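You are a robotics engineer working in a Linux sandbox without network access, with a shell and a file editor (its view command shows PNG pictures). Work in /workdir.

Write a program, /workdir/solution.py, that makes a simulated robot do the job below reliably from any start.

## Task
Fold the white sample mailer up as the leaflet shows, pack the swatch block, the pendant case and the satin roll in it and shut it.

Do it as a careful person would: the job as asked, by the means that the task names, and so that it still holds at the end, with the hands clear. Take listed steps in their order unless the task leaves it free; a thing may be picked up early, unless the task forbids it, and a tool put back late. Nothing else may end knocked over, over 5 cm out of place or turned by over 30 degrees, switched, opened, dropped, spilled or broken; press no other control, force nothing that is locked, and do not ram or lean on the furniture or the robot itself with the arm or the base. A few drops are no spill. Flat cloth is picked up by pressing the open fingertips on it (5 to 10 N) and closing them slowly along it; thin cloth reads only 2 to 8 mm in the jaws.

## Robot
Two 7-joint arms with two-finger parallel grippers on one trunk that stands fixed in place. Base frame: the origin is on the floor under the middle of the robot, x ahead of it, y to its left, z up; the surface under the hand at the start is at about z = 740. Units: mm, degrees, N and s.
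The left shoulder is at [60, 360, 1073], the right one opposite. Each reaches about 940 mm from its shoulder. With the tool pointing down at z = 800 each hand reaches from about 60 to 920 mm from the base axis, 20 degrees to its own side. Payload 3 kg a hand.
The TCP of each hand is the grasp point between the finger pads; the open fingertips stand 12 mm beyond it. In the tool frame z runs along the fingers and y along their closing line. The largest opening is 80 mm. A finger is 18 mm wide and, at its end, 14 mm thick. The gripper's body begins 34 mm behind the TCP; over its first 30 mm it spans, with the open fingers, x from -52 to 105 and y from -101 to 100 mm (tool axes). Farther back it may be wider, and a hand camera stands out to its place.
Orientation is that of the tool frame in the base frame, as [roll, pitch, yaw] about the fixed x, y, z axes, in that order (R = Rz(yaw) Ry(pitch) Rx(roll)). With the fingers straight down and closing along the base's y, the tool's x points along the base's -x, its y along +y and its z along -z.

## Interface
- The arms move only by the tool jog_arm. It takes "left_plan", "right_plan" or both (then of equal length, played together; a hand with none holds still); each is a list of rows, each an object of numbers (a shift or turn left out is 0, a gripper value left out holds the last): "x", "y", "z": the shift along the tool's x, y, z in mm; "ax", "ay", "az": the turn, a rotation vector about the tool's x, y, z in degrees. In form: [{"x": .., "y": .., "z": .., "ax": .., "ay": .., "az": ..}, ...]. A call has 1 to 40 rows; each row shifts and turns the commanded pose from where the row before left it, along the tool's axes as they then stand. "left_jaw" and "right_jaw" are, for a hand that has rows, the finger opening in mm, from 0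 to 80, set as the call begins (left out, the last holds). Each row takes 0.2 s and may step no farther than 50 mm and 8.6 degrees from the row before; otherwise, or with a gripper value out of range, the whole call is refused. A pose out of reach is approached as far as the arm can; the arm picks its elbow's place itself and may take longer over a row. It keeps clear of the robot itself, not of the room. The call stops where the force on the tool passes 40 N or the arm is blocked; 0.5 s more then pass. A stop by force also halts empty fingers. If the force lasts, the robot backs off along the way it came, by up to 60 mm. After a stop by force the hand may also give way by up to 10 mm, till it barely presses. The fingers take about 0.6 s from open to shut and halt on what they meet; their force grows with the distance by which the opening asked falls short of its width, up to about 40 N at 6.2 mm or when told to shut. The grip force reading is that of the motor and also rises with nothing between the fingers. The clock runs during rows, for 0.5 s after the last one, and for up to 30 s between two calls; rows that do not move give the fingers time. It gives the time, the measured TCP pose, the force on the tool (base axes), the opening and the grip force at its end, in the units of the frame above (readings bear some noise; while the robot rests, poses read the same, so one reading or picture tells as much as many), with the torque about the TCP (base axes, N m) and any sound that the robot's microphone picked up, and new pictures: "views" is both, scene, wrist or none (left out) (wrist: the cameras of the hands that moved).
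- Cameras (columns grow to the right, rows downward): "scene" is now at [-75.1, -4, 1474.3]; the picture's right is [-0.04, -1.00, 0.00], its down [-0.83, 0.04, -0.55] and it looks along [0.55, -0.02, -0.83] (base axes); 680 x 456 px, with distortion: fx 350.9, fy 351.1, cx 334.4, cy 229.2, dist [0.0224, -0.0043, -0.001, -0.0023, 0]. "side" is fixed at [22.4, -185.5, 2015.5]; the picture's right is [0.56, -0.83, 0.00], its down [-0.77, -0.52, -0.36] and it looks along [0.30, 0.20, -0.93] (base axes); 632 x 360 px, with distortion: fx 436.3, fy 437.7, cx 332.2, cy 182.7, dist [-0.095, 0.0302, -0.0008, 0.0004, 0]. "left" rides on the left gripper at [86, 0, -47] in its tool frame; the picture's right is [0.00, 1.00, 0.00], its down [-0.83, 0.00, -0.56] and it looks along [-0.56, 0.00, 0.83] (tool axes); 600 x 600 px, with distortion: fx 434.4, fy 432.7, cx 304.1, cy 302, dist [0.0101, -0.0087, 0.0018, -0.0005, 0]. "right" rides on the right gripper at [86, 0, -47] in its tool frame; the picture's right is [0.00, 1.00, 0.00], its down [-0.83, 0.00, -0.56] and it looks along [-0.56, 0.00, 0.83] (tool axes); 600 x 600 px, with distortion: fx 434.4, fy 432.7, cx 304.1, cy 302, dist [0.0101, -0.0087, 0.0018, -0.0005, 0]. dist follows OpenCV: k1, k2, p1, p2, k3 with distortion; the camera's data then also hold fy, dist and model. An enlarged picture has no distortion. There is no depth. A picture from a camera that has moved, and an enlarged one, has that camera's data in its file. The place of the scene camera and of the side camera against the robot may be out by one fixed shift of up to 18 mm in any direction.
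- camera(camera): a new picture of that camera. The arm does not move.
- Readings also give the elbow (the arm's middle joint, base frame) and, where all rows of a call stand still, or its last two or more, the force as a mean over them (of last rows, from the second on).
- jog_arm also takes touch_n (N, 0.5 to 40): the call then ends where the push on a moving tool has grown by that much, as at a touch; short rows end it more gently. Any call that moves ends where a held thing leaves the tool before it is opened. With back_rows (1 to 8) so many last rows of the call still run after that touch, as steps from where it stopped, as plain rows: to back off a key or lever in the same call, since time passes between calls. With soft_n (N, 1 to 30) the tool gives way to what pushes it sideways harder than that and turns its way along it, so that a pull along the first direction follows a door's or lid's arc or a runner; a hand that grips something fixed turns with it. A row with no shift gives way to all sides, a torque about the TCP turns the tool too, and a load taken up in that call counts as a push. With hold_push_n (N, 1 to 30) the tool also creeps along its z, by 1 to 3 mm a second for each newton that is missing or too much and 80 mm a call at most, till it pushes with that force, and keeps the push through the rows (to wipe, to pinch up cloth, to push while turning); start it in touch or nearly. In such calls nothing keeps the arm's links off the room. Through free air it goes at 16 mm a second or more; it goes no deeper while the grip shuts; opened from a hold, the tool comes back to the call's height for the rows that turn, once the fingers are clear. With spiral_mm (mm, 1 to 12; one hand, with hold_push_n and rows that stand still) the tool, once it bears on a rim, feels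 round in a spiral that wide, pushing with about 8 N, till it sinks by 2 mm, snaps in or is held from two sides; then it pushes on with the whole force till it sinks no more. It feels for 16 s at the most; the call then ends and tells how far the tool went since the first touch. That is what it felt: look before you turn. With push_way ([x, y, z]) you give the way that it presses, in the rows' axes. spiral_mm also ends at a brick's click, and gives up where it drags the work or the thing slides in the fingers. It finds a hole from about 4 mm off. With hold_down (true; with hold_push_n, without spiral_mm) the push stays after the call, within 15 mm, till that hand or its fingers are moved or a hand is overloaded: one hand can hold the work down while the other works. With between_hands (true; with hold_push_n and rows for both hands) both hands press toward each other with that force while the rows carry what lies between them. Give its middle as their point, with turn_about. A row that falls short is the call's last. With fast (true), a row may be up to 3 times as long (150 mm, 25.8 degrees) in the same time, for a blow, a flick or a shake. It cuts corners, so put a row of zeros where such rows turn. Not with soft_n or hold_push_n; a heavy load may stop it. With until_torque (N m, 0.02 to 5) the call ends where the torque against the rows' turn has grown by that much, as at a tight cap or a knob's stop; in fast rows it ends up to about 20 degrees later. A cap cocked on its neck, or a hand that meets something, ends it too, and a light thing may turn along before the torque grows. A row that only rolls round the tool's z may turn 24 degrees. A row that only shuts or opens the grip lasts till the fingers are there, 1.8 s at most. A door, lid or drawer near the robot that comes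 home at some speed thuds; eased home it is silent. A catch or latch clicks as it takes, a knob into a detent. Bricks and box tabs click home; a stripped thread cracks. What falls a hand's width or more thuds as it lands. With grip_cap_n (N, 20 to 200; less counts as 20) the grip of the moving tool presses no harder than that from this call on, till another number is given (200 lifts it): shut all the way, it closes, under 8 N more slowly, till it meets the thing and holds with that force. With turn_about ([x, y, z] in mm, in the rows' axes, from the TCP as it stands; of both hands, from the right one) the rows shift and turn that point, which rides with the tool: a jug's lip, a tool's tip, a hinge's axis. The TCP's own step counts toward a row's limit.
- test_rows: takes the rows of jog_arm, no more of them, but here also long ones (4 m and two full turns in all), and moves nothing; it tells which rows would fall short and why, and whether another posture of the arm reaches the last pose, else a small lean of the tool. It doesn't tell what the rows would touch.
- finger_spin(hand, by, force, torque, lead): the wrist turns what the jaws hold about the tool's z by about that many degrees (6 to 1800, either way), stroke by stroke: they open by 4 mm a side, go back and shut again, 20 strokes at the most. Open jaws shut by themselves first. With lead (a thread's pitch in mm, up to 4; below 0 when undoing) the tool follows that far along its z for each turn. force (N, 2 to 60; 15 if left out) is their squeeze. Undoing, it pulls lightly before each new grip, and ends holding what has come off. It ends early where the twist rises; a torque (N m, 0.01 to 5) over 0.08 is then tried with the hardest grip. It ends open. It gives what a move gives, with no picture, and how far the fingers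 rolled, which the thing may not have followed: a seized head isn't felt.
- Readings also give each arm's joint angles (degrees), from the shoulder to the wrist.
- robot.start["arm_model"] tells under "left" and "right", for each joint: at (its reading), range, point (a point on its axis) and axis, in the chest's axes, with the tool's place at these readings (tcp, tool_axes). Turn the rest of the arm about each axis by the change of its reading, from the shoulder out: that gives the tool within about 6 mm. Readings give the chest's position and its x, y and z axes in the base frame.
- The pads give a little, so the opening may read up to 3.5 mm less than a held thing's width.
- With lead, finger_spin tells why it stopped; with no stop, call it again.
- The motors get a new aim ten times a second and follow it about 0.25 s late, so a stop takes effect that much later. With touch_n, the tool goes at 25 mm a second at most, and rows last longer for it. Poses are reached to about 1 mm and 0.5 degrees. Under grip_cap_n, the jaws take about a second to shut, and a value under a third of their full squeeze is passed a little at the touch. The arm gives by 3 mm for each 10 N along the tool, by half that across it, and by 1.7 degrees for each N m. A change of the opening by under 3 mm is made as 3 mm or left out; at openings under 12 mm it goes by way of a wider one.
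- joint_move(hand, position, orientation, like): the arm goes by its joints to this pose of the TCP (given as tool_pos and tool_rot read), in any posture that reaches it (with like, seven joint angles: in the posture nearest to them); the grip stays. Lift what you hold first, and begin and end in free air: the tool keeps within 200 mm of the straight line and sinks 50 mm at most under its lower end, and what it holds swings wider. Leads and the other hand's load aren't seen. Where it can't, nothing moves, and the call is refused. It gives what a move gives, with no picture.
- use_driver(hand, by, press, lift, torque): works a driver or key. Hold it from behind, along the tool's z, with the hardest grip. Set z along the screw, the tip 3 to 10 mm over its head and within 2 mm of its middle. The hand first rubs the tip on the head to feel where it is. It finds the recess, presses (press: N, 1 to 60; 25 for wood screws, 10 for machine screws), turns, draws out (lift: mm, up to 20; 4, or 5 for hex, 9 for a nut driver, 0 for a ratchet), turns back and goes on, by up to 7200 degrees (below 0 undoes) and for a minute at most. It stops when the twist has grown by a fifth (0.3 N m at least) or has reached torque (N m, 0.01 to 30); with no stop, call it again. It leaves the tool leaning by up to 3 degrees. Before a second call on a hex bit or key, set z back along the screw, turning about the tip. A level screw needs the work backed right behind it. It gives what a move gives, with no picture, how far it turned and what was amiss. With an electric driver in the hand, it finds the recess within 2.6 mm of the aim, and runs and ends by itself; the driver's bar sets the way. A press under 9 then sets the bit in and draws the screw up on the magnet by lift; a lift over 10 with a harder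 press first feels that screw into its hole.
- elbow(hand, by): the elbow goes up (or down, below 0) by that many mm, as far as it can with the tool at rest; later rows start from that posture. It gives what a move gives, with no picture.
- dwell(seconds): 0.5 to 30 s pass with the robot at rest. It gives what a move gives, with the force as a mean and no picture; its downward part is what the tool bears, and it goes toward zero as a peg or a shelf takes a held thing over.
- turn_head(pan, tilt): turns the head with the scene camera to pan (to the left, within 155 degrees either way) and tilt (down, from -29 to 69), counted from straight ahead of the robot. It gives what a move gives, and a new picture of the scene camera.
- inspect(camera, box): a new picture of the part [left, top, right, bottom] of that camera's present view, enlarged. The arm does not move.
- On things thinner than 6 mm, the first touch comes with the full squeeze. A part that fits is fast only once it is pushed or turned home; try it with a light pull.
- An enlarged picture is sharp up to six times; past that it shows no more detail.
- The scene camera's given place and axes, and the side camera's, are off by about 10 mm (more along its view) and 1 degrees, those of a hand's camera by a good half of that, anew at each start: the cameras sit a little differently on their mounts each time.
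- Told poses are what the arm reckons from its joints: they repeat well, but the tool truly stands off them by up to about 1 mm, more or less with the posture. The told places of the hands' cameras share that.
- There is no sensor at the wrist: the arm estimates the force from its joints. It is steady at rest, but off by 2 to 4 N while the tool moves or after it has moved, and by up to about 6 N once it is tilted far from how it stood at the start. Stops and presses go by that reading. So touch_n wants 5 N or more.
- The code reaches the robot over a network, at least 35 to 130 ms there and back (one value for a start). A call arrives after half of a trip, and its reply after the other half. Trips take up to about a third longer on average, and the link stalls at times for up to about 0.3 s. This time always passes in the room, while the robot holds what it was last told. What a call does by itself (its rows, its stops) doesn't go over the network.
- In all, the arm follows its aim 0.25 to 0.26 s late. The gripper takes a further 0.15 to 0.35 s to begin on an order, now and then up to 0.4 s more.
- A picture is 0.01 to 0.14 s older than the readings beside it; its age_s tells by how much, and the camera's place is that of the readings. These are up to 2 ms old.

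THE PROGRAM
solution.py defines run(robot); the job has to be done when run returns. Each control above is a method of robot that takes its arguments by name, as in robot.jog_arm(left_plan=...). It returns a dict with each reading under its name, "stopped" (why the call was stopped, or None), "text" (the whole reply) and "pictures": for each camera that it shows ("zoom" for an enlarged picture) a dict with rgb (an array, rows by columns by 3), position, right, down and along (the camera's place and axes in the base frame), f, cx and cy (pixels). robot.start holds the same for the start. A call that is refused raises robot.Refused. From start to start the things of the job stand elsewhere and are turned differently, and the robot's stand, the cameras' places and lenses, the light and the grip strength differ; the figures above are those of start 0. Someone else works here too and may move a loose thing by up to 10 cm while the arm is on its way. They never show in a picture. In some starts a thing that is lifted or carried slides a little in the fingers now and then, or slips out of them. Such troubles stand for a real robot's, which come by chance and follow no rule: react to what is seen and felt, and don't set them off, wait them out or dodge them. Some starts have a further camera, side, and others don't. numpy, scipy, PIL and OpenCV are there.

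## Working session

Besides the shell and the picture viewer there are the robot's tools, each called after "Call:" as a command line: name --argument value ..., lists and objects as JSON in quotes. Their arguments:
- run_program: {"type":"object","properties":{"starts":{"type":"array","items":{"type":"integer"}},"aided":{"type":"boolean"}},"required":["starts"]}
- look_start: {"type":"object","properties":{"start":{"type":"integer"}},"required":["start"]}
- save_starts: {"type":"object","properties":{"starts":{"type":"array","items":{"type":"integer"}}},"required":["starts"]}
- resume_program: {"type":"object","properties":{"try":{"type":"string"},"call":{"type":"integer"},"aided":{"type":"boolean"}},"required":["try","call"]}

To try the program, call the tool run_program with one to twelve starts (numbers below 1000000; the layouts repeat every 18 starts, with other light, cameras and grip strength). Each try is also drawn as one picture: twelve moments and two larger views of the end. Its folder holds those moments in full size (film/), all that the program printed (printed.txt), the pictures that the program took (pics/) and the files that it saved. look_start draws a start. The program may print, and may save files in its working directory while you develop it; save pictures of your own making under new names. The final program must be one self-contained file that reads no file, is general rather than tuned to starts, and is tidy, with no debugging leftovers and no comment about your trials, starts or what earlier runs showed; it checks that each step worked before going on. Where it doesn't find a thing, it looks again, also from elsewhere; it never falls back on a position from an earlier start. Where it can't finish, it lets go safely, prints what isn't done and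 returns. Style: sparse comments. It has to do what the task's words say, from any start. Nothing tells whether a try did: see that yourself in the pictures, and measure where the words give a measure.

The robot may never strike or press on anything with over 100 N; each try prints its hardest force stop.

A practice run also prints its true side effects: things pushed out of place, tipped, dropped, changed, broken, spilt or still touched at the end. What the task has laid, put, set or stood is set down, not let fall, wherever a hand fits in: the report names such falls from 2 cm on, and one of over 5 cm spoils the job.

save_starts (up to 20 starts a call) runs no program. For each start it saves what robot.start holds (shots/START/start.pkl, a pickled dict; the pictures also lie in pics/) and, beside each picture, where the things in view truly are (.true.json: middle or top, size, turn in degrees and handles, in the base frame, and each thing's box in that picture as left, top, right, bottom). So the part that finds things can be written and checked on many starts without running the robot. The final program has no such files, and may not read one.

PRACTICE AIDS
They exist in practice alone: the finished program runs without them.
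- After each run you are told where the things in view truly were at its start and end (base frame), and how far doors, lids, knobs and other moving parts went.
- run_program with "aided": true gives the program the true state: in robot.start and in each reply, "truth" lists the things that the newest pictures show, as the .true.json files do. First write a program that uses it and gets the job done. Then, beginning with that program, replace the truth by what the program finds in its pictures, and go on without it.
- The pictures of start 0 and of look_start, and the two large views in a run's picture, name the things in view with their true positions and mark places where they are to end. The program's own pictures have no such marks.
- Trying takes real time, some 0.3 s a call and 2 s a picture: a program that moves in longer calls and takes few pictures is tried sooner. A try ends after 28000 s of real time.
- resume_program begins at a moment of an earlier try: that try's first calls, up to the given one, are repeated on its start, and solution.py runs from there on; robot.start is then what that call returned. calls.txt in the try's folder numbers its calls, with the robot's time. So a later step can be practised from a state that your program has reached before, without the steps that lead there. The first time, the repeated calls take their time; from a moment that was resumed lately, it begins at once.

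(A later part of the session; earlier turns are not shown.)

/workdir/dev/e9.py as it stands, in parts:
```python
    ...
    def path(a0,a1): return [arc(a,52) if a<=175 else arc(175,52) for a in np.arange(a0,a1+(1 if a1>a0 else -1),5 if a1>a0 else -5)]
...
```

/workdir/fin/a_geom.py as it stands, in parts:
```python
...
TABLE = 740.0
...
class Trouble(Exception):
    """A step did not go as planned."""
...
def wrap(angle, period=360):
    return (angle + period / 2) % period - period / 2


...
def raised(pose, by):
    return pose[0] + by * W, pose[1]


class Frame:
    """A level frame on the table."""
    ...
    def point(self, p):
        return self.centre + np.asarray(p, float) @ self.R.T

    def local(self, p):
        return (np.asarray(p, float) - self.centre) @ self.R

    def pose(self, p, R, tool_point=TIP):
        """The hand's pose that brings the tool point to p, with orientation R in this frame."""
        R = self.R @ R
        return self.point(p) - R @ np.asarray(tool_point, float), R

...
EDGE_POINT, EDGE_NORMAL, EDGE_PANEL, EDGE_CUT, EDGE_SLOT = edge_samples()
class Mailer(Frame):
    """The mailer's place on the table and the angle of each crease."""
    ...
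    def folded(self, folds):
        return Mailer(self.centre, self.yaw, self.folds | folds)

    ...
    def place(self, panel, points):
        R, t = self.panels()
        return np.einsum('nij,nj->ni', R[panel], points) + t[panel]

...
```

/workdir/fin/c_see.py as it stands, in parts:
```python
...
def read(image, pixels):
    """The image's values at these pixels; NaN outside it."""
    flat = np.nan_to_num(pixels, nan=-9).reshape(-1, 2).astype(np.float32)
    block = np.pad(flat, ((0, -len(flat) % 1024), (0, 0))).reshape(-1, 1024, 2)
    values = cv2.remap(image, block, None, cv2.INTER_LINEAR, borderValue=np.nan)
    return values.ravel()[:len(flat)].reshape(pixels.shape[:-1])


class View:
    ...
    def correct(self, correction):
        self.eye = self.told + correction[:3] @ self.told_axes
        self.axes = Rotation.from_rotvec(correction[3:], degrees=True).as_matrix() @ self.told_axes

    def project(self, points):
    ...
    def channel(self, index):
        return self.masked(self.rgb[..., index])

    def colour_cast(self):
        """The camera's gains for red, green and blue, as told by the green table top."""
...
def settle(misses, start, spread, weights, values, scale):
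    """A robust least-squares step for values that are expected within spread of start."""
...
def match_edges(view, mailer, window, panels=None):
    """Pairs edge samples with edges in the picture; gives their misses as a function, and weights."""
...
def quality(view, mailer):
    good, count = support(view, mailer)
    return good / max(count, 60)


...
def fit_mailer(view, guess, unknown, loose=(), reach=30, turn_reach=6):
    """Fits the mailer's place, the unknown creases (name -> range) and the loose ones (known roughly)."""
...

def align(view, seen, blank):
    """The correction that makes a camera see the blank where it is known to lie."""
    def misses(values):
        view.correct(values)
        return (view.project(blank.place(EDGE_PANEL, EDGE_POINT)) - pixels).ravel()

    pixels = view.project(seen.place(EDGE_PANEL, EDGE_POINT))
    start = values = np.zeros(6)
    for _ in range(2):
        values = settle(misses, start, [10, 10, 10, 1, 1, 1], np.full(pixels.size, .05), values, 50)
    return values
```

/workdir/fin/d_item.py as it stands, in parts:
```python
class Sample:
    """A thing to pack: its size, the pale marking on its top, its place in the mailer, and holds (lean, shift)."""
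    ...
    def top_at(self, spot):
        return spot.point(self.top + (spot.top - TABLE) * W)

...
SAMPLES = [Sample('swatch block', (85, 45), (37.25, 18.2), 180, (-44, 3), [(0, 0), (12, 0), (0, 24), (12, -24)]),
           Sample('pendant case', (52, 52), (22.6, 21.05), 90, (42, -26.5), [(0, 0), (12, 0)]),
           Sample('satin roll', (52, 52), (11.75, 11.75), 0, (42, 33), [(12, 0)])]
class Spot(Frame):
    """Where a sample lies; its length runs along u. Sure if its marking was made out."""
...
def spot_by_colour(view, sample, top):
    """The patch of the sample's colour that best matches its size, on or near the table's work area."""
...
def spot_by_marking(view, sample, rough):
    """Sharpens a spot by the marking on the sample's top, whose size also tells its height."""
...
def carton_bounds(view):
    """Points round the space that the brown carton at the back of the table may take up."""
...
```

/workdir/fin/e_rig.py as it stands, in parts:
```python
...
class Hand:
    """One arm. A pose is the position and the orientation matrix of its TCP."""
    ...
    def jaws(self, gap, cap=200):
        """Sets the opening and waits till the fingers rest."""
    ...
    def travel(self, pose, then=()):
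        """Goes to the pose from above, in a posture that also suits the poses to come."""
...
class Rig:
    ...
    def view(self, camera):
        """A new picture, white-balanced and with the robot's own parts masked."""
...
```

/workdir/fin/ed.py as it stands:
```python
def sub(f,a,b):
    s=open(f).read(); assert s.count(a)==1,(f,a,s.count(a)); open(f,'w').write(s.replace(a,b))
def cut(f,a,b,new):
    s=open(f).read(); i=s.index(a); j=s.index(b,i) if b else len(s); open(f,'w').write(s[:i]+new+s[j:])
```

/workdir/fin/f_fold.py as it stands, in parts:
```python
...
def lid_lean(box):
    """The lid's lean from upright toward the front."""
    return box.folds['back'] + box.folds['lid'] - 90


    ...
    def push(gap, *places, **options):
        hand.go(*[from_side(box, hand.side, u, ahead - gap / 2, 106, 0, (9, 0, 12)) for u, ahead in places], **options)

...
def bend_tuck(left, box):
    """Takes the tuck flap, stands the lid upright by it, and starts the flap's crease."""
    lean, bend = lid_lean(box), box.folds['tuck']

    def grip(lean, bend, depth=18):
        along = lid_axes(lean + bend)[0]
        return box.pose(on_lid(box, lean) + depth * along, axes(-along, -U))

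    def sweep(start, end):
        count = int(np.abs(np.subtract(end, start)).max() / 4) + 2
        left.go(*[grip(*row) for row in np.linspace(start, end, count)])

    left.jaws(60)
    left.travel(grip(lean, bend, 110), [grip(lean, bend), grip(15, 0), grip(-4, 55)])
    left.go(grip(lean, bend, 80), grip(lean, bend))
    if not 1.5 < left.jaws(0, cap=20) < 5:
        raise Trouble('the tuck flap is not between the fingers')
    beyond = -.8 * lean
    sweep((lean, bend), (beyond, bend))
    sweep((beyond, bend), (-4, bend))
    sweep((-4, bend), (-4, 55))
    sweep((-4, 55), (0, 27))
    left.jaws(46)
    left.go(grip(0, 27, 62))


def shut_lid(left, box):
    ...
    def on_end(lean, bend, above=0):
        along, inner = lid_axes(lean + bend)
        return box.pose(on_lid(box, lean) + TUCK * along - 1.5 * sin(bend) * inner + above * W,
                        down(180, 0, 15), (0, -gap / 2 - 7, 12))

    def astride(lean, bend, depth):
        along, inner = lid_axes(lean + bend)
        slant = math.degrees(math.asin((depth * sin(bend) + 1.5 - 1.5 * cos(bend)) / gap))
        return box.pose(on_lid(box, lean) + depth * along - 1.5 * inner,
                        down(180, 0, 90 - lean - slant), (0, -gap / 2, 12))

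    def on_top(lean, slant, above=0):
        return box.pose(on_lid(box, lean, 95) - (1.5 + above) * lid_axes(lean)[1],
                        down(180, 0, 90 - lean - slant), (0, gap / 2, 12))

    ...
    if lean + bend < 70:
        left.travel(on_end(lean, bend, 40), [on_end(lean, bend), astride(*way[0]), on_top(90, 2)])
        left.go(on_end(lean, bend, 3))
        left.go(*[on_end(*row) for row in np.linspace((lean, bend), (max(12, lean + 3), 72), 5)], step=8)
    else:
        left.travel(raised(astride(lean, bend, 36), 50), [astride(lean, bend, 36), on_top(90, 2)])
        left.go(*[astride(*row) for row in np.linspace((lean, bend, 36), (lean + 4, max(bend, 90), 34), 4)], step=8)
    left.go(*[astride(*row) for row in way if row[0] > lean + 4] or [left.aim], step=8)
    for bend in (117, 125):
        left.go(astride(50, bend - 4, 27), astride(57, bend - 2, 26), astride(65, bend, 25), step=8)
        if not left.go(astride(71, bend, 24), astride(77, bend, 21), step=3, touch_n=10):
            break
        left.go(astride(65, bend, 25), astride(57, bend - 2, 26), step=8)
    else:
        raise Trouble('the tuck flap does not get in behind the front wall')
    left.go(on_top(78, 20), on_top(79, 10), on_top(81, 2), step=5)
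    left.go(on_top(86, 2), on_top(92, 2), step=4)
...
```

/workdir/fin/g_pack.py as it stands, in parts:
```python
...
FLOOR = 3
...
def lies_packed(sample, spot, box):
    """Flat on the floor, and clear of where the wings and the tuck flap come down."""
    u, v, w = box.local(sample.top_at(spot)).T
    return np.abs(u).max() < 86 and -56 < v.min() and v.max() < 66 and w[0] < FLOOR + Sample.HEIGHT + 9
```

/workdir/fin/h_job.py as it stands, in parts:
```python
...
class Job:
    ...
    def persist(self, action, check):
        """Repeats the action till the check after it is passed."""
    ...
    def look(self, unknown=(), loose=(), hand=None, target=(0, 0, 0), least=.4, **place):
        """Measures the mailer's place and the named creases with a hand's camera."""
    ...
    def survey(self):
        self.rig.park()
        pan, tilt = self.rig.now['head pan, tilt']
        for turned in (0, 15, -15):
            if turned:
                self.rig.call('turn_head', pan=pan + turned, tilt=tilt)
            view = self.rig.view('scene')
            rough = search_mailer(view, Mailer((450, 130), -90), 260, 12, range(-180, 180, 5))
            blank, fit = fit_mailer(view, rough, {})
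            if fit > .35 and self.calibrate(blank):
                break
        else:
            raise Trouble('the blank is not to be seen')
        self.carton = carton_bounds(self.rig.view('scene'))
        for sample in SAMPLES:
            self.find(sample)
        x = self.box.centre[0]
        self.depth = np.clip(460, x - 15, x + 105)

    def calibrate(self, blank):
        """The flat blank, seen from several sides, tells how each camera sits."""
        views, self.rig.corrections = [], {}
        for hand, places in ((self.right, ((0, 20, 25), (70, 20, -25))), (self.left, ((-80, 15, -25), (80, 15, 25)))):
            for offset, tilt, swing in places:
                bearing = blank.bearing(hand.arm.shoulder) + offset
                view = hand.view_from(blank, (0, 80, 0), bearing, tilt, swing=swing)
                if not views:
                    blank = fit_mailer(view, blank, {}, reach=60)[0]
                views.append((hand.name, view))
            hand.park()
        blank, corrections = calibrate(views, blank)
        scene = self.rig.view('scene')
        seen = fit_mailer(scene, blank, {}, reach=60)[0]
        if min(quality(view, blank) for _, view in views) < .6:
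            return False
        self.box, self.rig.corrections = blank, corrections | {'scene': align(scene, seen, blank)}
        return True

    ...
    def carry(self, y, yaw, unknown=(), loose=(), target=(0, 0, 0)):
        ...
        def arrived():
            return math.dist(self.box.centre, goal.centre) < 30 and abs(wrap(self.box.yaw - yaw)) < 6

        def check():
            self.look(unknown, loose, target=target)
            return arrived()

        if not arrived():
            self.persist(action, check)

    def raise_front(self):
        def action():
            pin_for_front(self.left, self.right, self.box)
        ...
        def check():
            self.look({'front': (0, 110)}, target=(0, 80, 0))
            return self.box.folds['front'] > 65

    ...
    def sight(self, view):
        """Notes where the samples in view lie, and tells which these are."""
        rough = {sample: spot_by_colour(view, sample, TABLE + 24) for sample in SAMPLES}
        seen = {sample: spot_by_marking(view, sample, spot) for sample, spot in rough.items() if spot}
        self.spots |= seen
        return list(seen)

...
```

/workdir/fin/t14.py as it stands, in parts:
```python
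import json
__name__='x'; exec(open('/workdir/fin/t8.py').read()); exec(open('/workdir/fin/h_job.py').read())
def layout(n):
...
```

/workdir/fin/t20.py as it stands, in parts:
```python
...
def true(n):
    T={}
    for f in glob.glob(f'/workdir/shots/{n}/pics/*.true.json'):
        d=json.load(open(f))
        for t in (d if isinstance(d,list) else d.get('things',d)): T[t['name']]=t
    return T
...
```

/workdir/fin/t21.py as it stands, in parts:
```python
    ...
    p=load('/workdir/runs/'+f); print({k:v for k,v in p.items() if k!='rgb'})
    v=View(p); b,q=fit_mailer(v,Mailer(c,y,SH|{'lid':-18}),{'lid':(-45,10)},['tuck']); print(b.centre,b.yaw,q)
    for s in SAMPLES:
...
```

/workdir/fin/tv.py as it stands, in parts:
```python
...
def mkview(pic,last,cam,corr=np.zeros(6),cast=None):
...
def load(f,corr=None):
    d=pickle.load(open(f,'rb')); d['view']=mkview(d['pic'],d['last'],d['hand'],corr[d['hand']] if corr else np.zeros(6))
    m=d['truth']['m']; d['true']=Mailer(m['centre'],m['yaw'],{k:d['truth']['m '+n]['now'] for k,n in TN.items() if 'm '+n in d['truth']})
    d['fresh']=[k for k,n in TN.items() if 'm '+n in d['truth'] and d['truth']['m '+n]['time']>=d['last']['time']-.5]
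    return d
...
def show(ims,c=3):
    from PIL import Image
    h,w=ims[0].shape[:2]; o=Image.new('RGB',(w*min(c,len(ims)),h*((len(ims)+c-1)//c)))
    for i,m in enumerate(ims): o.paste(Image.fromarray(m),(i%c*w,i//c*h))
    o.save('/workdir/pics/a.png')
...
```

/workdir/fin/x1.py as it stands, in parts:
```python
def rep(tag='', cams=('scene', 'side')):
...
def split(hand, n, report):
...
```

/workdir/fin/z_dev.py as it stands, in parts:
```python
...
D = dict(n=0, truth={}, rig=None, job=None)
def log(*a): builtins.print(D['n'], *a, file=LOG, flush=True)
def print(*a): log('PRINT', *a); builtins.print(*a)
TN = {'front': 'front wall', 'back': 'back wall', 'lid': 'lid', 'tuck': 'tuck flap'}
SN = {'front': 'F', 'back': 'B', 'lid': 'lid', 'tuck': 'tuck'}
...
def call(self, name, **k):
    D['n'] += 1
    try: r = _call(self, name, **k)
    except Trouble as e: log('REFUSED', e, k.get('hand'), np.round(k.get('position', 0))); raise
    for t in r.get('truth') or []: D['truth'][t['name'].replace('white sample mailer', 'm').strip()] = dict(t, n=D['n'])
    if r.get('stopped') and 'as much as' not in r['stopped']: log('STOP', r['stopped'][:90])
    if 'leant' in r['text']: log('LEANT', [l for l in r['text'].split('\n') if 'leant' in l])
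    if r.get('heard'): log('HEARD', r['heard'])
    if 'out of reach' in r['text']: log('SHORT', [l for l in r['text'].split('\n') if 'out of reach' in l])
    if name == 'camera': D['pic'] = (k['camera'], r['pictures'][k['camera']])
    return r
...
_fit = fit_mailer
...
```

```bash
cd /workdir/fin; cat > /tmp/e.py <<'E'
from ed import *
cut('c_see.py','def align(',None,'''def align(view, seen, blank):
    """The correction that makes a camera see the blank where it is known to lie."""
    def shifts(mailer):
        return (view.project(mailer.place(EDGE_PANEL, EDGE_POINT)) - pixels).ravel()

    def corrected(values):
        view.correct(values)
        return misses(blank)

    pixels = view.project(seen.place(EDGE_PANEL, EDGE_POINT))
    values, misses, weights = np.zeros(6), shifts, np.full(pixels.size, .05)
    for window in (100, 6, 4, 2.5, 2):
        if window < 100:
            view.correct(values)
            misses, weights = match_edges(view, blank, window)
        values = settle(corrected, np.zeros(6), [10, 10, 10, 1, 1, 1], weights, values, window / 2)
    return values


''')
sub('h_job.py',"if fit > .35 and self.calibrate","if fit > .22 and self.calibrate")
sub('h_job.py',"blank = fit_mailer(view, blank, {}, reach=60)[0]\n                views","blank = fit_mailer(view, blank, {}, reach=80)[0]\n                views")
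sub('h_job.py',"seen = fit_mailer(scene, blank, {}, reach=60)[0]","seen = fit_mailer(scene, blank, {}, reach=80)[0]")
E
PYTHONPATH=. python3 /tmp/e.py; cat > t26.py <<'E'
exec(open('tv.py').read())
import json
from multiprocessing import Pool
def one(n):
    S=pickle.load(open(f'/workdir/shots/{n}/start.pkl','rb'))
    T={t['name']:t for c in ('scene','left','right') for t in json.load(open(f'/workdir/shots/{n}/pics/000_{c}.true.json'))['things']}
    m=T['white sample mailer']; M=Mailer(m['centre'],m['yaw'])
    v=mkview(S['pictures']['scene'],S,'scene')
    b,q=fit_mailer(v,M,{},reach=80)
    c=align(v,b,M); v.correct(c); errs=[]
    for s in SAMPLES:
        t=T[s.name]; r=spot_by_colour(v,s,TABLE+24); errs.append(math.dist(r.centre[:2],t['centre'][:2]) if r else 999)
    C=carton_bounds(v); t=T.get('mailing box'); miss=np.nan
    if t and len(C)>1:
        F=Frame(t['centre'],t['yaw']); P=F.point([(a*t['size'][0]/2,b*t['size'][1]/2,0) for a in (-1,0,1) for b in (-1,0,1)])
        H=cv2.convexHull(C[1:,:2].astype(np.float32)); P=P[P[:,0]<t['centre'][0]]; miss=max(-cv2.pointPolygonTest(H,tuple(map(float,p[:2])),True) for p in P)
    return [n,q,quality(v,M),*c,*errs,len(C),miss]
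if __name__=='__main__':
    cv2.setNumThreads(1)
    R=np.array(Pool(2).map(one,sorted(map(int,os.listdir('/workdir/shots')))))
    for f in (np.nanmin,np.nanmedian,np.nanmax): print(f(R,0))
    print(R[(R[:,2]<.7)|(R[:,9:12].max(1)>14)|(R[:,12]<10)])
E
time OMP_NUM_THREADS=1 OPENBLAS_NUM_THREADS=1 python3 t26.py 2>&1 | grep -v Warn
```

```text
[   0.      0.38    0.97  -21.08  -12.06  -14.72   -1.17   -1.56   -1.91    0.25    2.94    1.67 1241.     10.36]
[1030.5     0.9     0.99    0.14    3.33    8.74    0.02   -0.06   -0.01    2.57    6.55    4.9  1956.     13.42]
[1079.      0.99    0.99   14.73   23.01   40.46    1.31    1.1     1.62    5.92    9.09    9.02 2401.     54.37]
[]
real	0m15.563s
user	0m28.223s
sys	0m0.558s
```

```bash
cd /workdir/fin; cat > t27.py <<'E'
exec(open('tv.py').read())
from multiprocessing import Pool
def one(run):
    casts={}; out=[]
    for f in sorted(glob.glob(run+'/*_fit.pkl')):
        d=pickle.load(open(f,'rb'))
        if d['hand'] not in casts: casts[d['hand']]=mkview(d['pic'],d['last'],d['hand'],cast=False).colour_cast()
    for f in sorted(glob.glob(run+'/*_spot.pkl')):
        d=pickle.load(open(f,'rb')); n=int(f.split('/')[-1][:3])
        v=mkview(d['pic'],d['last'],d['hand'],np.array(d['state']['corr'][d['hand']]),casts[d['hand']])
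        for i,s in enumerate(SAMPLES):
            t=d['truth'].get(s.name); fresh=t and t['n']==n
            r=spot_by_colour(v,s,TABLE+24); m=r and spot_by_marking(v,s,r)
            if t is None: continue
            top=t['centre'][2]+9; P=v.project(s.top_at(Spot(t['centre'],t['yaw'],top,True))); vis=np.isfinite(read(v.channel(0),P)).mean()
            if m is None:
                if fresh and vis>.6: out.append((f[14:],d['hand'],s.name[:6],'MISS',round(vis,2)))
                continue
            e=math.dist(m.centre[:2],t['centre'][:2]); a=abs(wrap(m.yaw-t['yaw'],s.symmetry)) if s.symmetry else 0
            if vis>.97 and (not m.sure or e>3.5 or a>3 or abs(m.top-top)>6) or e>25: out.append((f[14:],d['hand'],s.name[:6],round(vis,2),m.sure,round(e,1),round(a),round(m.top-top),fresh))
            else: out.append(None)
    return out
if __name__=='__main__':
    cv2.setNumThreads(1)
    R=sum(Pool(2).map(one,[r for k in sys.argv[1:] for r in sorted(glob.glob(f'/workdir/runs/{k}_*'))]),[])
    print(len(R)); [print(*r) for r in R if r]
E
time OMP_NUM_THREADS=1 OPENBLAS_NUM_THREADS=1 python3 t27.py 113 114 124 130 136 2>&1 | grep -v Warn; sed -i 's/^    v=View(p); b,q/    v=View(p); v.balance(v.colour_cast()); b,q/' t21.py; sed -i '/^ims=\[\]/,$d' t21.py; python3 t21.py | grep -v position | cut -c1-200
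```

```text
339
114_start13/358_spot.pkl left satin  1.0 True 3.7 0 5 True
114_start3/309_spot.pkl right pendan 1.0 True 4.0 1 1 True
114_start3/309_spot.pkl right satin  0.12 False 26.6 0 -3 True
114_start3/311_spot.pkl right pendan 1.0 True 4.2 1 0 True
114_start3/333_spot.pkl right satin  1.0 True 4.0 0 2 True
114_start3/335_spot.pkl right satin  1.0 True 4.3 0 1 True
114_start3/375_spot.pkl left satin  1.0 True 4.1 0 5 True
114_start6/308_spot.pkl right satin  0.09 False 26.2 0 -3 True
124_start11/312_spot.pkl right satin  0.08 False 28.2 0 -3 True
124_start11/354_spot.pkl right swatch 1.0 True 4.4 1 0 True
124_start11/410_spot.pkl left satin  1.0 True 3.7 0 6 True
124_start3/295_spot.pkl right pendan 1.0 True 3.8 1 1 True
124_start3/295_spot.pkl right satin  0.08 False 27.4 0 -3 True
124_start3/297_spot.pkl right pendan 1.0 True 3.6 1 0 True
124_start3/361_spot.pkl left satin  1.0 True 4.8 0 5 True
130_start11/299_spot.pkl right satin  0.16 False 25.3 0 -3 True
130_start16/315_spot.pkl right satin  0.08 False 27.2 0 -3 True
130_start16/359_spot.pkl right swatch 0.47 True 29.7 1 5 True
130_start17/333_spot.pkl right swatch 1.0 True 16.1 0 0 True
[464.76 239.99 740.  ] -89.83474966390222 0.5444293732397345
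swatch block [-40.24   2.15   0.  ] 0.2792206406593323 [-40.18   2.12   0.  ] 0.18319479922552315 765.9647852747395 True [-62.69 -40.39  25.96] [-17.67  44.63  25.96] True
pendant case [ 41.77 -27.15   0.  ] 179.36949920654297 [ 41.86 -27.25   0.  ] 179.10705630693514 766.7690762272541 True [ 15.44 -53.67  26.77] [68.29 -0.83 26.77] True
satin roll [42.36 32.03  0.  ] 163.2078628540039 [42.08 31.83  0.  ] 163.15076732491244 767.4118880478414 True [16.08  5.93 27.41] [68.08 57.73 27.41] True
[508.77 202.99 740.  ] -89.45362762080106 0.6555628597988788
swatch block [-42.67   0.13   0.  ] 0.9577354192733765 [-42.72   1.82   0.  ] 0.9005353685539421 760.5037077515574 True [-65.46 -40.8   20.5 ] [-19.98  44.44  20.5 ] True
pendant case [ 38.8  -27.01   0.  ] 0.6017798185348511 [ 40.49 -25.74   0.  ] 90.34668976999166 760.0787083219311 True [ 14.41 -51.82  20.08] [66.57  0.34 20.08] True
satin roll [39.44 31.54  0.  ] 117.96196937561035 [40.17 32.57  0.  ] 118.0099803646566 764.2788456707725 True [14.22  6.59 24.28] [66.13 58.54 24.28] True
real	0m25.517s
user	0m41.320s
sys	0m1.064s
```

```bash
cd /workdir/fin; grep -h -A0 "FIT left.* lid [89]" ../runs/{113,114,124,130}_*/log.txt | cut -c1-110 | awk '{print $4,$(NF-5),$(NF-4),$(NF-3),$(NF-2)}' | sort | head -30 | tr '\n' ';'; cat > /tmp/e.py <<'E'
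from ed import *
sub('g_pack.py',"-56 < v.min() and v.max() < 66 and w[0] < FLOOR + Sample.HEIGHT + 9","-59 < v.min() and v.max() < 68 and w[0] < FLOOR + Sample.HEIGHT + 11")
cut('f_fold.py',"    lean, bend = lid_lean(box), box.folds['tuck']\n    way = [","    for bend in (117, 125)",'''    def push(poses):
        if poses and left.go(*poses, step=8, touch_n=16):
            raise Trouble('the tuck flap does not give way')

    lean, bend = lid_lean(box), box.folds['tuck']
    way = [(17, 82, 38), (22, 90, 36), (28, 96, 33), (35, 102, 31), (42, 107, 28)]
    left.jaws(gap)
    if lean + bend < 70:
        start = on_end(lean, bend, 40)
        if math.dist(left.aim[0], start[0]) < 100:
            left.go(raised(left.aim, 25), start)
        else:
            left.travel(start, [on_end(lean, bend), astride(*way[0]), on_top(90, 2)])
        left.go(on_end(lean, bend, 3))
        push([on_end(*row) for row in np.linspace((lean, bend), (max(12, lean + 3), 72), 5)])
    else:
        left.travel(raised(astride(lean, bend, 36), 50), [astride(lean, bend, 36), on_top(90, 2)])
        push([astride(*row) for row in np.linspace((lean, bend, 36), (lean + 4, max(bend, 90), 34), 4)])
    push([astride(*row) for row in way if row[0] > lean + 4])
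''')
cut('h_job.py',"        def check():\n            self.look({'lid': (-30, 90)","        self.persist(action, check)\n\n\ndef run",'''        def check():
            view = self.look({'lid': (-30, 90), 'tuck': (0, 100)}, least=.5, bearing=180, tilt=45, distance=380)
            # An open box has the same rim as a shut one, but its samples show.
            if any(math.dist(self.spots[sample].centre, self.box.centre) < 110 for sample in self.sight(view)):
                self.box = self.box.folded({'lid': 10, 'tuck': 40})
                self.look({'lid': (-30, 75), 'tuck': (0, 100)}, bearing=210, tilt=30)
            return self.box.folds['lid'] > 84

''')
sub('z_dev.py',"    for t in r.get('truth') or []: D['truth']","""    for t in r.get('truth') or []:
        o = D['truth'].get(t['name'])
        if o and t['name'] not in ('swatch block', 'pendant case', 'satin roll') and 'centre' in t and (math.dist(t['centre'], o['centre']) > 2.5 or abs(t.get('now', 0) - o.get('now', 0)) > .25): log('BUMP', t['name'], 'since', o['n'], np.subtract(t['centre'], o['centre']), o.get('now'), t.get('now'))
    for t in r.get('truth') or []: D['truth']""")
E
PYTHONPATH=. python3 /tmp/e.py; cp x_common.py x1.py; cat >> x1.py <<'E'
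_sw = Hand.swing_to
def sw(self, pose, posture):
    rig = self.rig; p0 = self.pose[0]; q0 = rig.now[self.name + '_joint angles']
    if self.name == 'right' and 'scene' in rig.casts: rig.call('camera', camera='scene')
    try: return _sw(self, pose, posture)
    finally:
        if self.name == 'right' and 'scene' in rig.casts: log('SW', p0.round(), np.round(q0), pose[0].round(), np.round(rig.now[self.name + '_joint angles'])); rig.call('camera', camera='scene')
Hand.swing_to = sw
_shut = shut_lid
def shut_lid(left, box):
    go = left.go
    def g(*p, **k):
        try: return go(*p, **k)
        finally: rep(str(len(p)), ('scene',)); log('     q', left.rig.now['left_joint angles'], left.rig.now['left_elbow'])
    left.go = g
    try: _shut(left, box)
    finally: del left.go
E
./mk extra=x1.py
```

```text
q0.69 -0.2] -0.1 lid 87/89;awk: cmd. line:1: (FILENAME=- FNR=2) fatal: attempt to access field -4
```

Call:
run_program --starts '[20]' --aided true

```text
start 20: the program ran to its end; ended at 926 s after 562 calls; force stops 0; side effects: none; picture: runs/140_start20/film.png
truly, at the start (base frame, mm): white sample mailer middle [439.0, 222.0, 741.0], turned -123.0 degrees; swatch block middle [436.0, -219.0, 758.0], turned -139.0 degrees; white sample mailer inside top [442.0, 220.0, 743.0], turned -123.0 degrees; pendant case middle [384.0, -152.0, 758.0], turned -146.0 degrees; satin roll middle [332.0, -85.0, 758.0], turned -142.0 degrees; mailing box lid middle [744.0, -187.0, 900.0], turned to 25.8 degrees (shut 0.0, open 125.0); white sample mailer back wall middle [521.0, 169.0, 741.0], turned to -0.0 degrees (shut 90.0, open 0.0); white sample mailer left outer wall middle [511.0, 336.0, 741.0], turned to 0.0 degrees (shut 90.0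, open 0.0); white sample mailer left back ear middle [594.0, 285.0, 741.0], turned to 0.0 degrees (shut 90.0, open 0.0); white sample mailer left wall top middle [528.0, 361.0, 741.0], turned to 0.0 degrees (shut 90.0, open 0.0); white sample mailer front wall middle [356.0, 275.0, 741.0], turned to 0.0 degrees (shut 90.0, open 0.0); white sample mailer right lid wing middle [542.0, 17.0, 741.0], turned to 0.0 degrees (shut 90.0, open 0.0); sample board middle [384.0, -152.0, 744.0], turned -142.0 degrees; white sample mailer left inner wall middle [543.0, 386.0, 741.0], turned to 0.0 degrees (shut 90.0, open 0.0); white sample mailer left front ear middle [431.0, 390.0, 741.0], turned to -0.0 degrees (shut 90.0, open 0.0); white sample mailer lid middle [602.0, 117.0, 741.0], turned to 0.0 degrees (shut 90.0, open 0.0)
truly, at the end (base frame, mm): white sample mailer middle [463.0, 206.0, 741.0], turned -120.0 degrees; swatch block middle [485.0, 244.0, 752.0], turned 150.0 degrees; white sample mailer inside top [467.0, 204.0, 743.0], turned -120.0 degrees; pendant case middle [419.0, 184.0, 752.0], turned -121.0 degrees; satin roll middle [469.0, 154.0, 752.0], turned -143.0 degrees; white sample mailer left front ear middle [482.0, 317.0, 767.0], turned to 89.6 degrees (shut 90.0, open 0.0); white sample mailer left wall top middle [516.0, 297.0, 794.0], turned to 93.4 degrees (shut 90.0, open 0.0)
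truly, parts that move: mailing box lid turns from 0 (shut) to 125 (open) degrees: 25.8 at the start, 25.8 to 26.7 on the way, 26.7 at the end; white sample mailer back wall turns from 90 (shut) to 0 (open) degrees: -0 at the start, -0 to 133.6 on the way, 90.8 at the end; white sample mailer left outer wall turns from 90 (shut) to 0 (open) degrees: 0 at the start, 0 to 90.5 on the way, 89.5 at the end; white sample mailer left back ear turns from 90 (shut) to 0 (open) degrees: 0 at the start, -0.7 to 171.2 on the way, 89.6 at the end; white sample mailer left wall top turns from 90 (shut) to 0 (open) degrees: 0 at the start, 0 to 99.4 on the way, 93.4 at the end; white sample mailer front wall turns from 90 (shut) to 0 (open) degrees: 0 at the start, 0 to 132.3 on the way, 89.6 at the end; white sample mailer right lid wing turns from 90 (shut) to 0 (open) degrees: 0 at the start, -0.2 to 172 on the way, 92.9 at the end; white sample mailer left inner wall turns from 90 (shut) to 0 (open) degrees: 0 at the start, 0 to 103.3 on the way, 85.8 at the end
The mailer is folded, packed and shut.
```

```bash
cd /workdir/runs/140_start20; grep -B4 "BUMP" log.txt | cut -c1-200; sed -n '/> shut_lid/,$p' log.txt | cut -c1-170
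```

```text
354 SW [ 383.  217. 1040.] [63. 21. -2. 94.  0. 65.  1.] [ 380. -580. 1100.] [-17. -31. -16. 143.  -8.  67. -27.]
357 FIT left q0.75 [459. 207.] -120 mv [ 1. -1.] err [-0.4 -0.3] -0.1 lid -18/-18 Lt 89/94
358 > pack swatch block
359 GRIP swatch right 221 0 0 61 0 room 8.0
362 BUMP mailing box lid since 16 [2. 0. 3.] 25.8 26.7
528 > shut_lid left
530 4 |  tuck=24.2 Li=85.4 Ri=86.9 | m [-1.2  1.5] ('l', [1.0, 2.0, 1.0], [34.7, 43.2, 247.9], 46.0) ('r', [3.0, -0.0, 20.0], [109.7, 0.4, 52.8], 0.0)
530      q [-86.4, 46.2, 106.5, 151.4, -75.9, 38.0, -43.7] [152.1, 567.1, 1308.9]
532 2 |  tuck=24.2 Li=85.4 Ri=86.9 | m [-1.2  1.5] ('l', [1.0, -0.0, 1.0], [35.4, 79.7, 267.0], 46.0) ('r', [3.0, -0.0, 20.0], [109.9, 0.4, 52.7], 0.0)
532      q [-49.8, 39.7, 88.6, 115.4, -36.2, 83.6, -65.6] [253.9, 462.0, 1315.0]
534 1 |  tuck=24.8 Li=85.4 Ri=86.9 | m [-1.2  1.5] ('l', [-0.0, -1.0, 2.0], [35.3, 80.5, 230.0], 46.0) ('r', [4.0, 0.0, 19.0], [109.9, 0.4, 52.7], 0.0)
534      q [-47.5, 40.9, 84.3, 117.7, -38.6, 79.4, -64.6] [265.2, 462.1, 1306.0]
536 5 |  lid=12.8 tuck=72.3 Lt=93.8 Ri=86.9 | m [-1.2  1.5] ('l', [-1.0, -1.0, 6.0], [35.6, 25.2, 190.1], 46.4) ('r', [3.0, 0.0, 19.0], [109.8, 0.5, 52.6], 0.0)
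536      q [-57.0, 40.3, 88.1, 130.6, -40.9, 72.5, -62.7] [242.0, 488.0, 1312.0]
538 5 |  lid=40.5 tuck=103.3 Lt=93.8 Ri=86.9 | m [-1.2  1.5] ('l', [-1.0, -4.0, 9.0], [36.1, -15.1, 132.6], 46.7) ('r', [4.0, 0.0, 20.0], [110.2, 0.6, 52.3], 0.0)
538      q [-63.8, 39.8, 86.5, 143.8, -50.4, 57.6, -57.9] [224.9, 509.1, 1312.1]
540 3 |  lid=66.3 tuck=108.0 Lt=93.8 Ri=86.9 | m [-1.2  1.5] ('l', [3.0, -4.0, 6.0], [36.1, -33.2, 92.0], 47.1) ('r', [3.0, 0.0, 19.0], [110.3, 0.7, 52.2], 0.0)
540      q [-68.5, 35.4, 79.3, 155.1, -75.6, 32.7, -43.1] [207.0, 512.0, 1322.1]
542 2 |  lid=77.8 tuck=105.5 Lt=93.8 Ri=86.9 | m [-1.2  1.5] ('l', [-0.0, -4.0, 7.0], [35.8, -39.1, 71.3], 47.1) ('r', [4.0, -0.0, 20.0], [110.2, 0.8, 52.1], 0.0)
542      q [-64.1, 34.7, 70.3, 155.5, -96.0, 25.0, -27.9] [218.1, 509.1, 1317.0]
543 STOP stopped in row 4 (left hand): the held thing left the tool; the commanded pose is now the 
545 3 |  lid=80.5 tuck=96.7 Lt=93.4 Ri=86.9 | m [-1.2  1.5] ('l', [-0.0, 1.0, 4.0], [34.7, -42.8, 74.2], 46.0) ('r', [4.0, 0.0, 19.0], [110.4, 0.7, 51.9], 0.0)
545      q [-59.9, 38.8, 75.5, 149.2, -60.1, 46.8, -53.1] [236.0, 505.1, 1306.2]
547 2 |  lid=89.2 tuck=90.3 Ri=86.9 | m [-1.2  1.5] ('l', [-2.0, -1.0, 19.0], [34.7, -44.7, 56.1], 46.0) ('r', [5.0, -0.0, 20.0], [110.5, 0.7, 51.8], 0.0)
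547      q [-58.8, 35.8, 68.5, 153.2, -76.5, 32.6, -42.5] [233.8, 500.0, 1312.0]
549 3 |  lid=89.2 tuck=90.3 Lt=93.4 Ri=86.9 | m [-1.2  1.5] ('l', [1.0, -0.0, 2.0], [34.3, -45.8, 155.2], 46.0) ('r', [4.0, -0.0, 20.0], [110.1, 0.7, 51.7], 0.0)
549      q [-84.9, 39.4, 101.7, 156.3, -57.0, 47.2, -55.3] [157.3, 539.9, 1327.9]
556 SW [ 372.   52. 1039.] [ 63. -10.  -1. 149.  58.  -2. -57.] [ 380. -580. 1100.] [-17. -31. -16. 143.  -9.  66. -27.]
560 FIT left q0.68 [463. 205.] -120 mv [-0.  2.] err [ 0.8 -0. ] -0.1 lid 88/89 tuck 100/90 Lt 89/93
562 PRINT The mailer is folded, packed and shut.
```

```bash
cd /workdir/runs/140_start20; python3 - <<'E'
import glob,numpy as np,cv2
from PIL import Image
F=sorted(glob.glob('pics/*_scene.png')); ref=np.array(Image.open(F[2]).convert('L'),np.float32)
box=(slice(85,115),slice(380,450))
for f in F:
    a=np.array(Image.open(f).convert('L'),np.float32)
    r=cv2.matchTemplate(a[79:121,380:450],ref[box],cv2.TM_CCOEFF_NORMED)[:,0]; k=r.argmax()
    if r[k]>.9 and 0<k<12: print(f[5:8],'%.2f'%(k-6+.5*(r[k-1]-r[k+1])/(r[k-1]-2*r[k]+r[k+1])),end='; ')
E
echo; grep -E "SW|> " log.txt | head -50 | cut -c1-150
```

```text
006 -0.01; 007 0.02; 009 0.04; 011 0.03; 013 0.02; 017 0.00; 019 -0.00; 026 0.02; 027 0.02; 028 0.02; 029 0.02; 030 0.02; 032 0.02; 034 0.04; 072 -1.79; 074 -1.80; 080 -1.80; 082 -1.80; 095 -2.14; 097 -2.16; 102 -2.12; 104 -2.13; 143 -2.16; 145 -2.16; 150 -2.12; 152 -2.15; 165 -2.14; 170 -2.13; 172 -2.13; 218 -2.16; 220 -2.17; 225 -2.17; 227 -2.20; 237 -2.17; 239 -2.17; 244 -2.18; 246 -2.18; 291 -2.17; 292 -2.14; 294 -2.14; 298 -2.15; 300 -2.16; 302 -2.12; 304 -2.14; 361 -2.13; 363 -2.14; 370 -2.13; 382 -2.12; 384 -2.14; 388 -2.13; 390 -2.14; 412 -2.15; 416 -2.13; 418 -2.13; 438 -2.13; 440 -2.14; 444 -2.13; 446 -2.14; 466 -2.14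; 468 -2.14; 473 -2.13; 537 -1.78; 542 -1.77; 588 -1.77; 
7 SW [ 379. -580. 1100.] [-17. -31. -16. 144.  -9.  66. -27.] [ 371.  213. 1054.] [ 62.  27.   7.  83. -26.  84.  21.]
11 SW [ 371.  213. 1055.] [ 62.  27.   7.  83. -26.  84.  21.] [ 571.   50. 1040.] [ 29.  24.   7.  90.  11.  73. -59.]
17 SW [ 571.   50. 1040.] [ 29.  24.   8.  90.  11.  73. -59.] [ 380. -580. 1100.] [-17. -31. -16. 144.  -8.  66. -27.]
28 > raise_front
28 > pin_for_front left right
31 SW [ 380. -580. 1100.] [-17. -31. -15. 144.  -8.  66. -27.] [ 247.  226. 1040.] [ 63.  13.  10. 106.  -2.  61.  16.]
41 > fold_front left right
63 SW [ 317.  252. 1037.] [ 70.  20.  -1.  98. -12.  59.  18.] [ 380. -580. 1100.] [-17. -31. -16. 144.  -8.  66. -27.]
67 > raise_back
67 > carry 218 -15
70 SW [ 380. -580. 1100.] [-17. -31. -16. 144.  -9.  66. -27.] [ 373.  225. 1040.] [59. 22.  5. 93. -9. 65.  7.]
83 SW [ 468.  134. 1040.] [  11.   19.   43.  105.  -13.   56. -106.] [ 380. -580. 1100.] [-17. -31. -16. 144.  -8.  66. -27.]
87 > pin_for_back right
90 SW [ 380. -580. 1100.] [-17. -31. -15. 144.  -8.  66. -27.] [ 429.  179. 1040.] [ 49.  11.   6. 118.  14.  29. -31.]
97 > fold_back left right
126 SW [ 424.  164. 1040.] [ 44.   8.  10. 121.  15.  28. -32.] [ 380. -580. 1100.] [-17. -31. -16. 144.  -8.  66. -27.]
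130 > lock_right
130 > carry 333 -90
133 SW [ 380. -580. 1100.] [-17. -31. -15. 144.  -8.  66. -27.] [ 468.  132. 1040.] [  44.   14.    7.  106.    1.   54. -115.]
145 SW [ 381.  303. 1040.] [ 80.  37. -20.  73.   7.  70. -29.] [ 380. -580. 1100.] [-17. -31. -15. 143.  -8.  67. -27.]
149 > pin_side right
152 SW [ 380. -580. 1100.] [-17. -30. -15. 143.  -8.  67. -27.] [ 459.  181. 1040.] [48. 20.  5. 98.  4. 56. 50.]
161 > fold_ears left
175 > pin_ears left
196 SW [ 460.  142. 1039.] [ 44.  15.   7. 106.   4.  54.  48.] [ 458.  197. 1040.] [ 52.  27.   3.  85.  -3.  70. -34.]
199 > fold_ears right
203 SW [ 458.  197. 1041.] [ 52.  27.   3.  85.  -3.  70. -34.] [ 599.  137. 1040.] [ 30.  27.  11.  91.  19.  47. -62.]
214 SW [ 426.  133. 1041.] [ 93.  15. -44. 110.  16.  56.  42.] [ 458.  196. 1040.] [ 52.  27.   3.  86.  -3.  69. -34.]
217 > roll_side right
221 SW [ 458.  197. 1040.] [ 52.  27.   3.  85.  -3.  70. -34.] [ 458.  121. 1040.] [ 50.  15.   1. 103.  -1.  63.  51.]
246 > seat_side right 2
257 > unpin_ears left
264 SW [ 459.  227. 1040.] [54. 33.  4. 75. -4. 74. 58.] [ 380. -580. 1100.] [-17. -31. -15. 144.  -8.  66. -27.]
267 SW [ 380. -580. 1100.] [-17. -31. -15. 144.  -8.  66. -27.] [ 458.  197. 1040.] [ 52.  27.   4.  85.  -3.  70. -34.]
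273 SW [ 458.  197. 1039.] [ 52.  27.   4.  85.  -3.  70. -34.] [ 380. -580. 1100.] [-17. -31. -16. 144.  -8.  66. -27.]
274 > lock_left
274 > clamp_side right
277 SW [ 380. -580. 1100.] [-17. -31. -15. 144.  -8.  66. -27.] [ 407.  237. 1040.] [59. 27.  1. 86. -1. 67. 64.]
288 > roll_side left
315 > seat_side left 4
333 SW [ 406.  237. 1040.] [58. 27.  2. 86. -1. 67. 64.] [ 380. -580. 1100.] [-17. -31. -16. 144.  -8.  66. -27.]
339 > pack_all
339 > carry 207 -120
342 SW [ 380. -580. 1100.] [-17. -31. -16. 144.  -8.  66. -27.] [ 391.  316. 1040.] [ 62.  41.   4.  62.  -3.  76. -21.]
354 SW [ 383.  217. 1040.] [63. 21. -2. 94.  0. 65.  1.] [ 380. -580. 1100.] [-17. -31. -16. 143.  -8.  67. -27.]
358 > pack swatch block
362 SW [ 381. -580. 1100.] [-17. -30. -16. 143.  -8.  67. -27.] [ 437. -217. 1040.] [ 22. -23.  -2. 147.  -1.  56. -19.]
367 > pick
375 > set_down
382 SW [ 458.  258. 1040.] [ 65.  37. -11.  70.   6.  73.  84.] [ 380. -580. 1100.] [-17. -31. -15. 144.  -9.  66. -27.]
```

```bash
cd /workdir/runs/140_start20; ls pics | grep png | sed -n 10,34p | tr '\n' ' '; ls film; python3 - <<'E'
from PIL import Image
import glob
F=['pics/034_scene.png']+[f for f in sorted(glob.glob('pics/0[3-9]*_scene.png')) if 35<=int(f[5:8])<=95]+sorted(glob.glob('film/*'))[2:4]; print(F)
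im=Image.new('RGB',(1700,1140))
for i,f in enumerate(F[:12]): im.paste(Image.open(f).resize((680,456)).crop((180,0,520,300)).resize((425,375)),(425*(i%4),380*(i//4)))
im.save('/tmp/a.png')
E
```

```text
013_scene.png 015_right.png 017_scene.png 019_scene.png 021_left.png 024_left.png 026_scene.png 027_scene.png 028_scene.png 029_scene.png 030_scene.png 032_scene.png 034_scene.png 045_scene.png 072_scene.png 074_scene.png 076_left.png 080_scene.png 082_scene.png 095_scene.png 097_scene.png 099_left.png 102_scene.png 104_scene.png 110_scene.png 00_0s.png
01_240s.png
02_385s.png
03_558s.png
04_622s.png
05_676s.png
06_714s.png
07_830s.png
08_880s.png
09_895s.png
10_901s.png
11_926s.png
['pics/034_scene.png', 'pics/045_scene.png', 'pics/072_scene.png', 'pics/074_scene.png', 'pics/080_scene.png', 'pics/082_scene.png', 'pics/095_scene.png', 'film/02_385s.png', 'film/03_558s.png']
```

View /tmp/a.png

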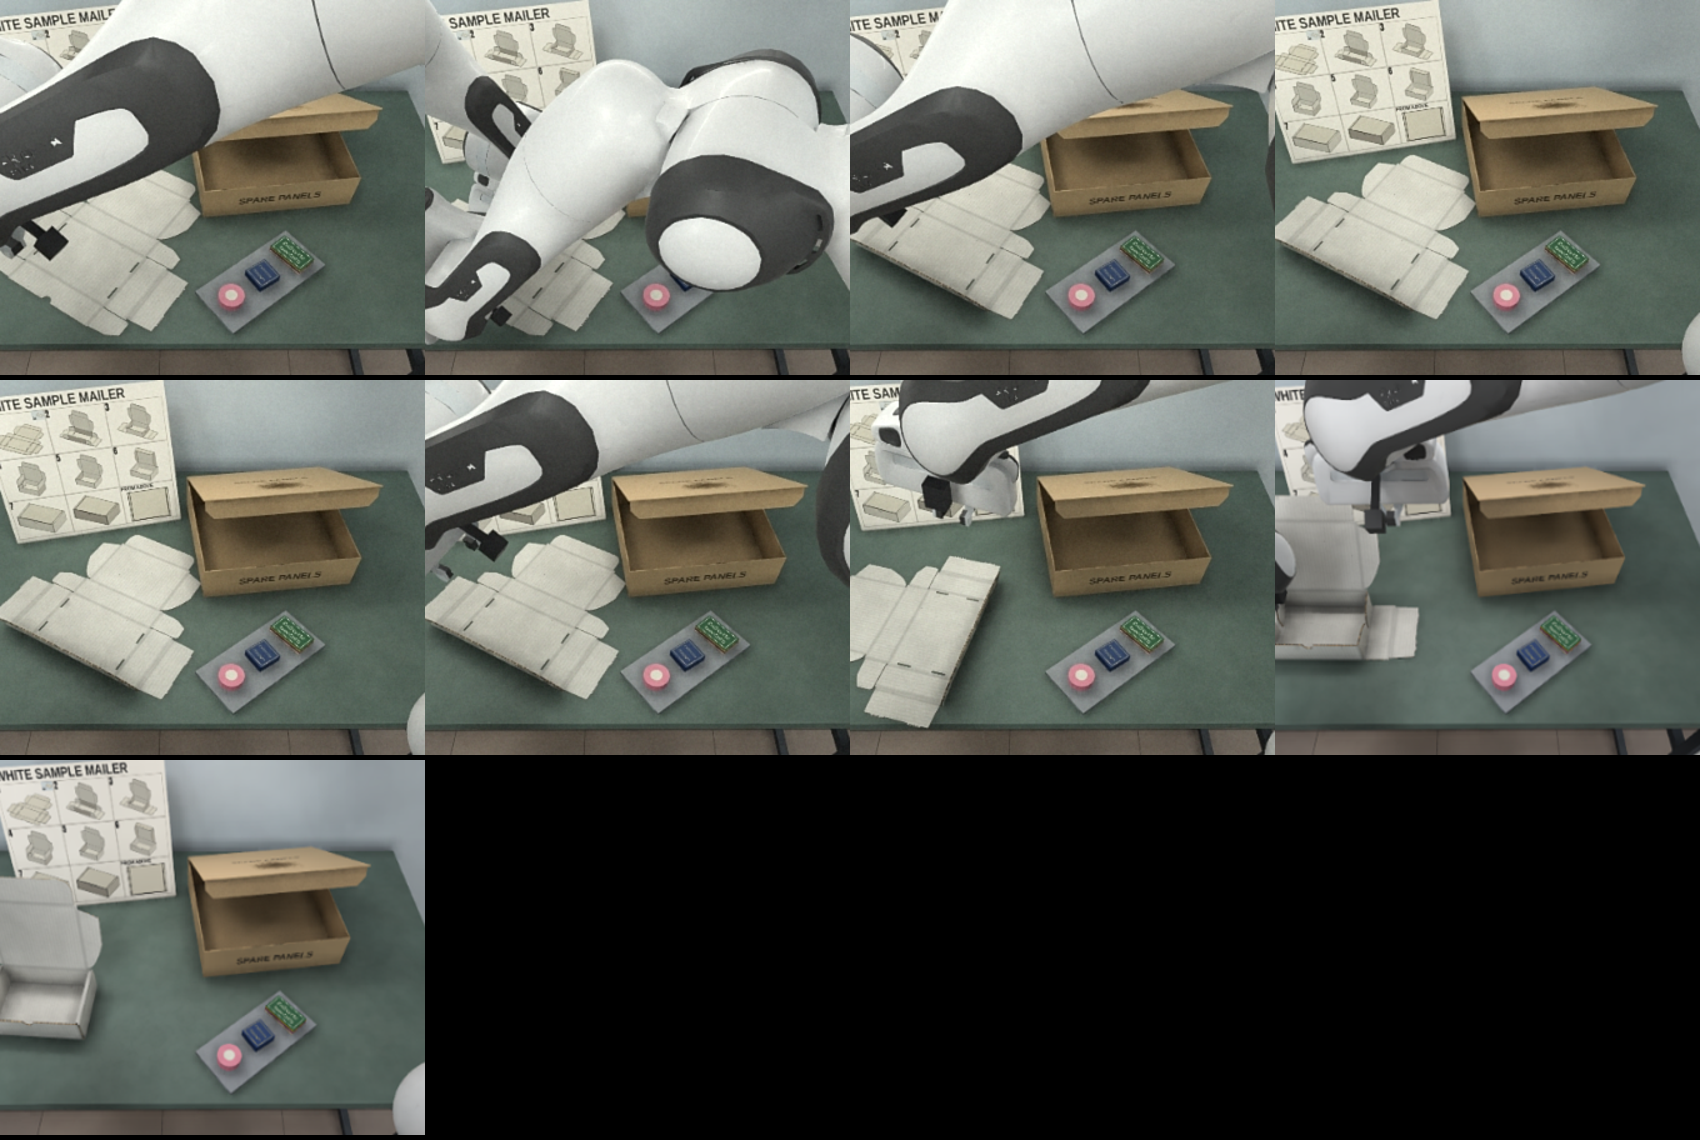

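```bash
cd /workdir/fin; cat >> z_dev.py <<'E'
_run = run
def run(robot):
    try: _run(robot)
    finally:
        T = D['truth']
        if 'm' in T:
            M = Frame(T['m']['centre'], T['m']['yaw'])
            log('END', *[f"{SN[k]}={T['m ' + TN[k]]['now']:.0f}" for k in ('lid', 'tuck', 'left wing', 'right wing', 'left inner', 'right inner') if 'm ' + TN[k] in T], *[M.local(T[s.name]['centre']).round().astype(int).tolist() for s in SAMPLES if s.name in T])
E
cat > sm <<'E'
#!/usr/bin/env python3
import sys,glob,re,os
for d in sorted(glob.glob(f'/workdir/runs/{sys.argv[1]}_*'),key=lambda d:int(d.split('start')[-1])):
    L=open(d+'/log.txt').read().split('\n'); step=''; out=[]; Q=[]
    for l in L:
        w=l.split(' ')
        if len(w)<2: continue
        if w[1]=='>': step=' '.join(w[2:4])
        if w[1]=='FIT' and w[2]!='scene' and step:
            q=float(w[3][1:]); Q.append(q); m=re.search(r'err \[\s*(\S+)\s+(\S+)\s*\] (\S+)',l)
            e=[abs(float(x)) for x in m.groups()] if m else [0,0,0]
            bad=[f'{n} {a}/{b}' for n,a,b in re.findall(r'(\w+) (-?\d+)/(-?\d+)',l) if abs(int(a)-int(b))>(11 if n=='tuck' else 6)]
            if q<.6 or max(e[:2])>3 or e[2]>1.2 or bad: out.append(f'{w[0]} {step}: FIT q{q} err{e} {bad}')
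        if w[1] in ('PRINT','REFUSED','BUMP','LEANT','SHORT') and 'is folded' not in l or w[1]=='STOP' and not (step.startswith('shut_lid') and 'held thing' in l): out.append(f'{w[0]} {step}: '+' '.join(w[1:])[:105].replace('stopped in ','').replace('the force on the tool passed its limit','F'))
    print(os.path.basename(d),'minq',min(Q or [0]),'lastq',Q[-1:] ,*[l for l in L if ' END ' in l])
    for o in out: print('    ',o)
E
chmod +x sm; ./mk
```

```text
(no output)
```

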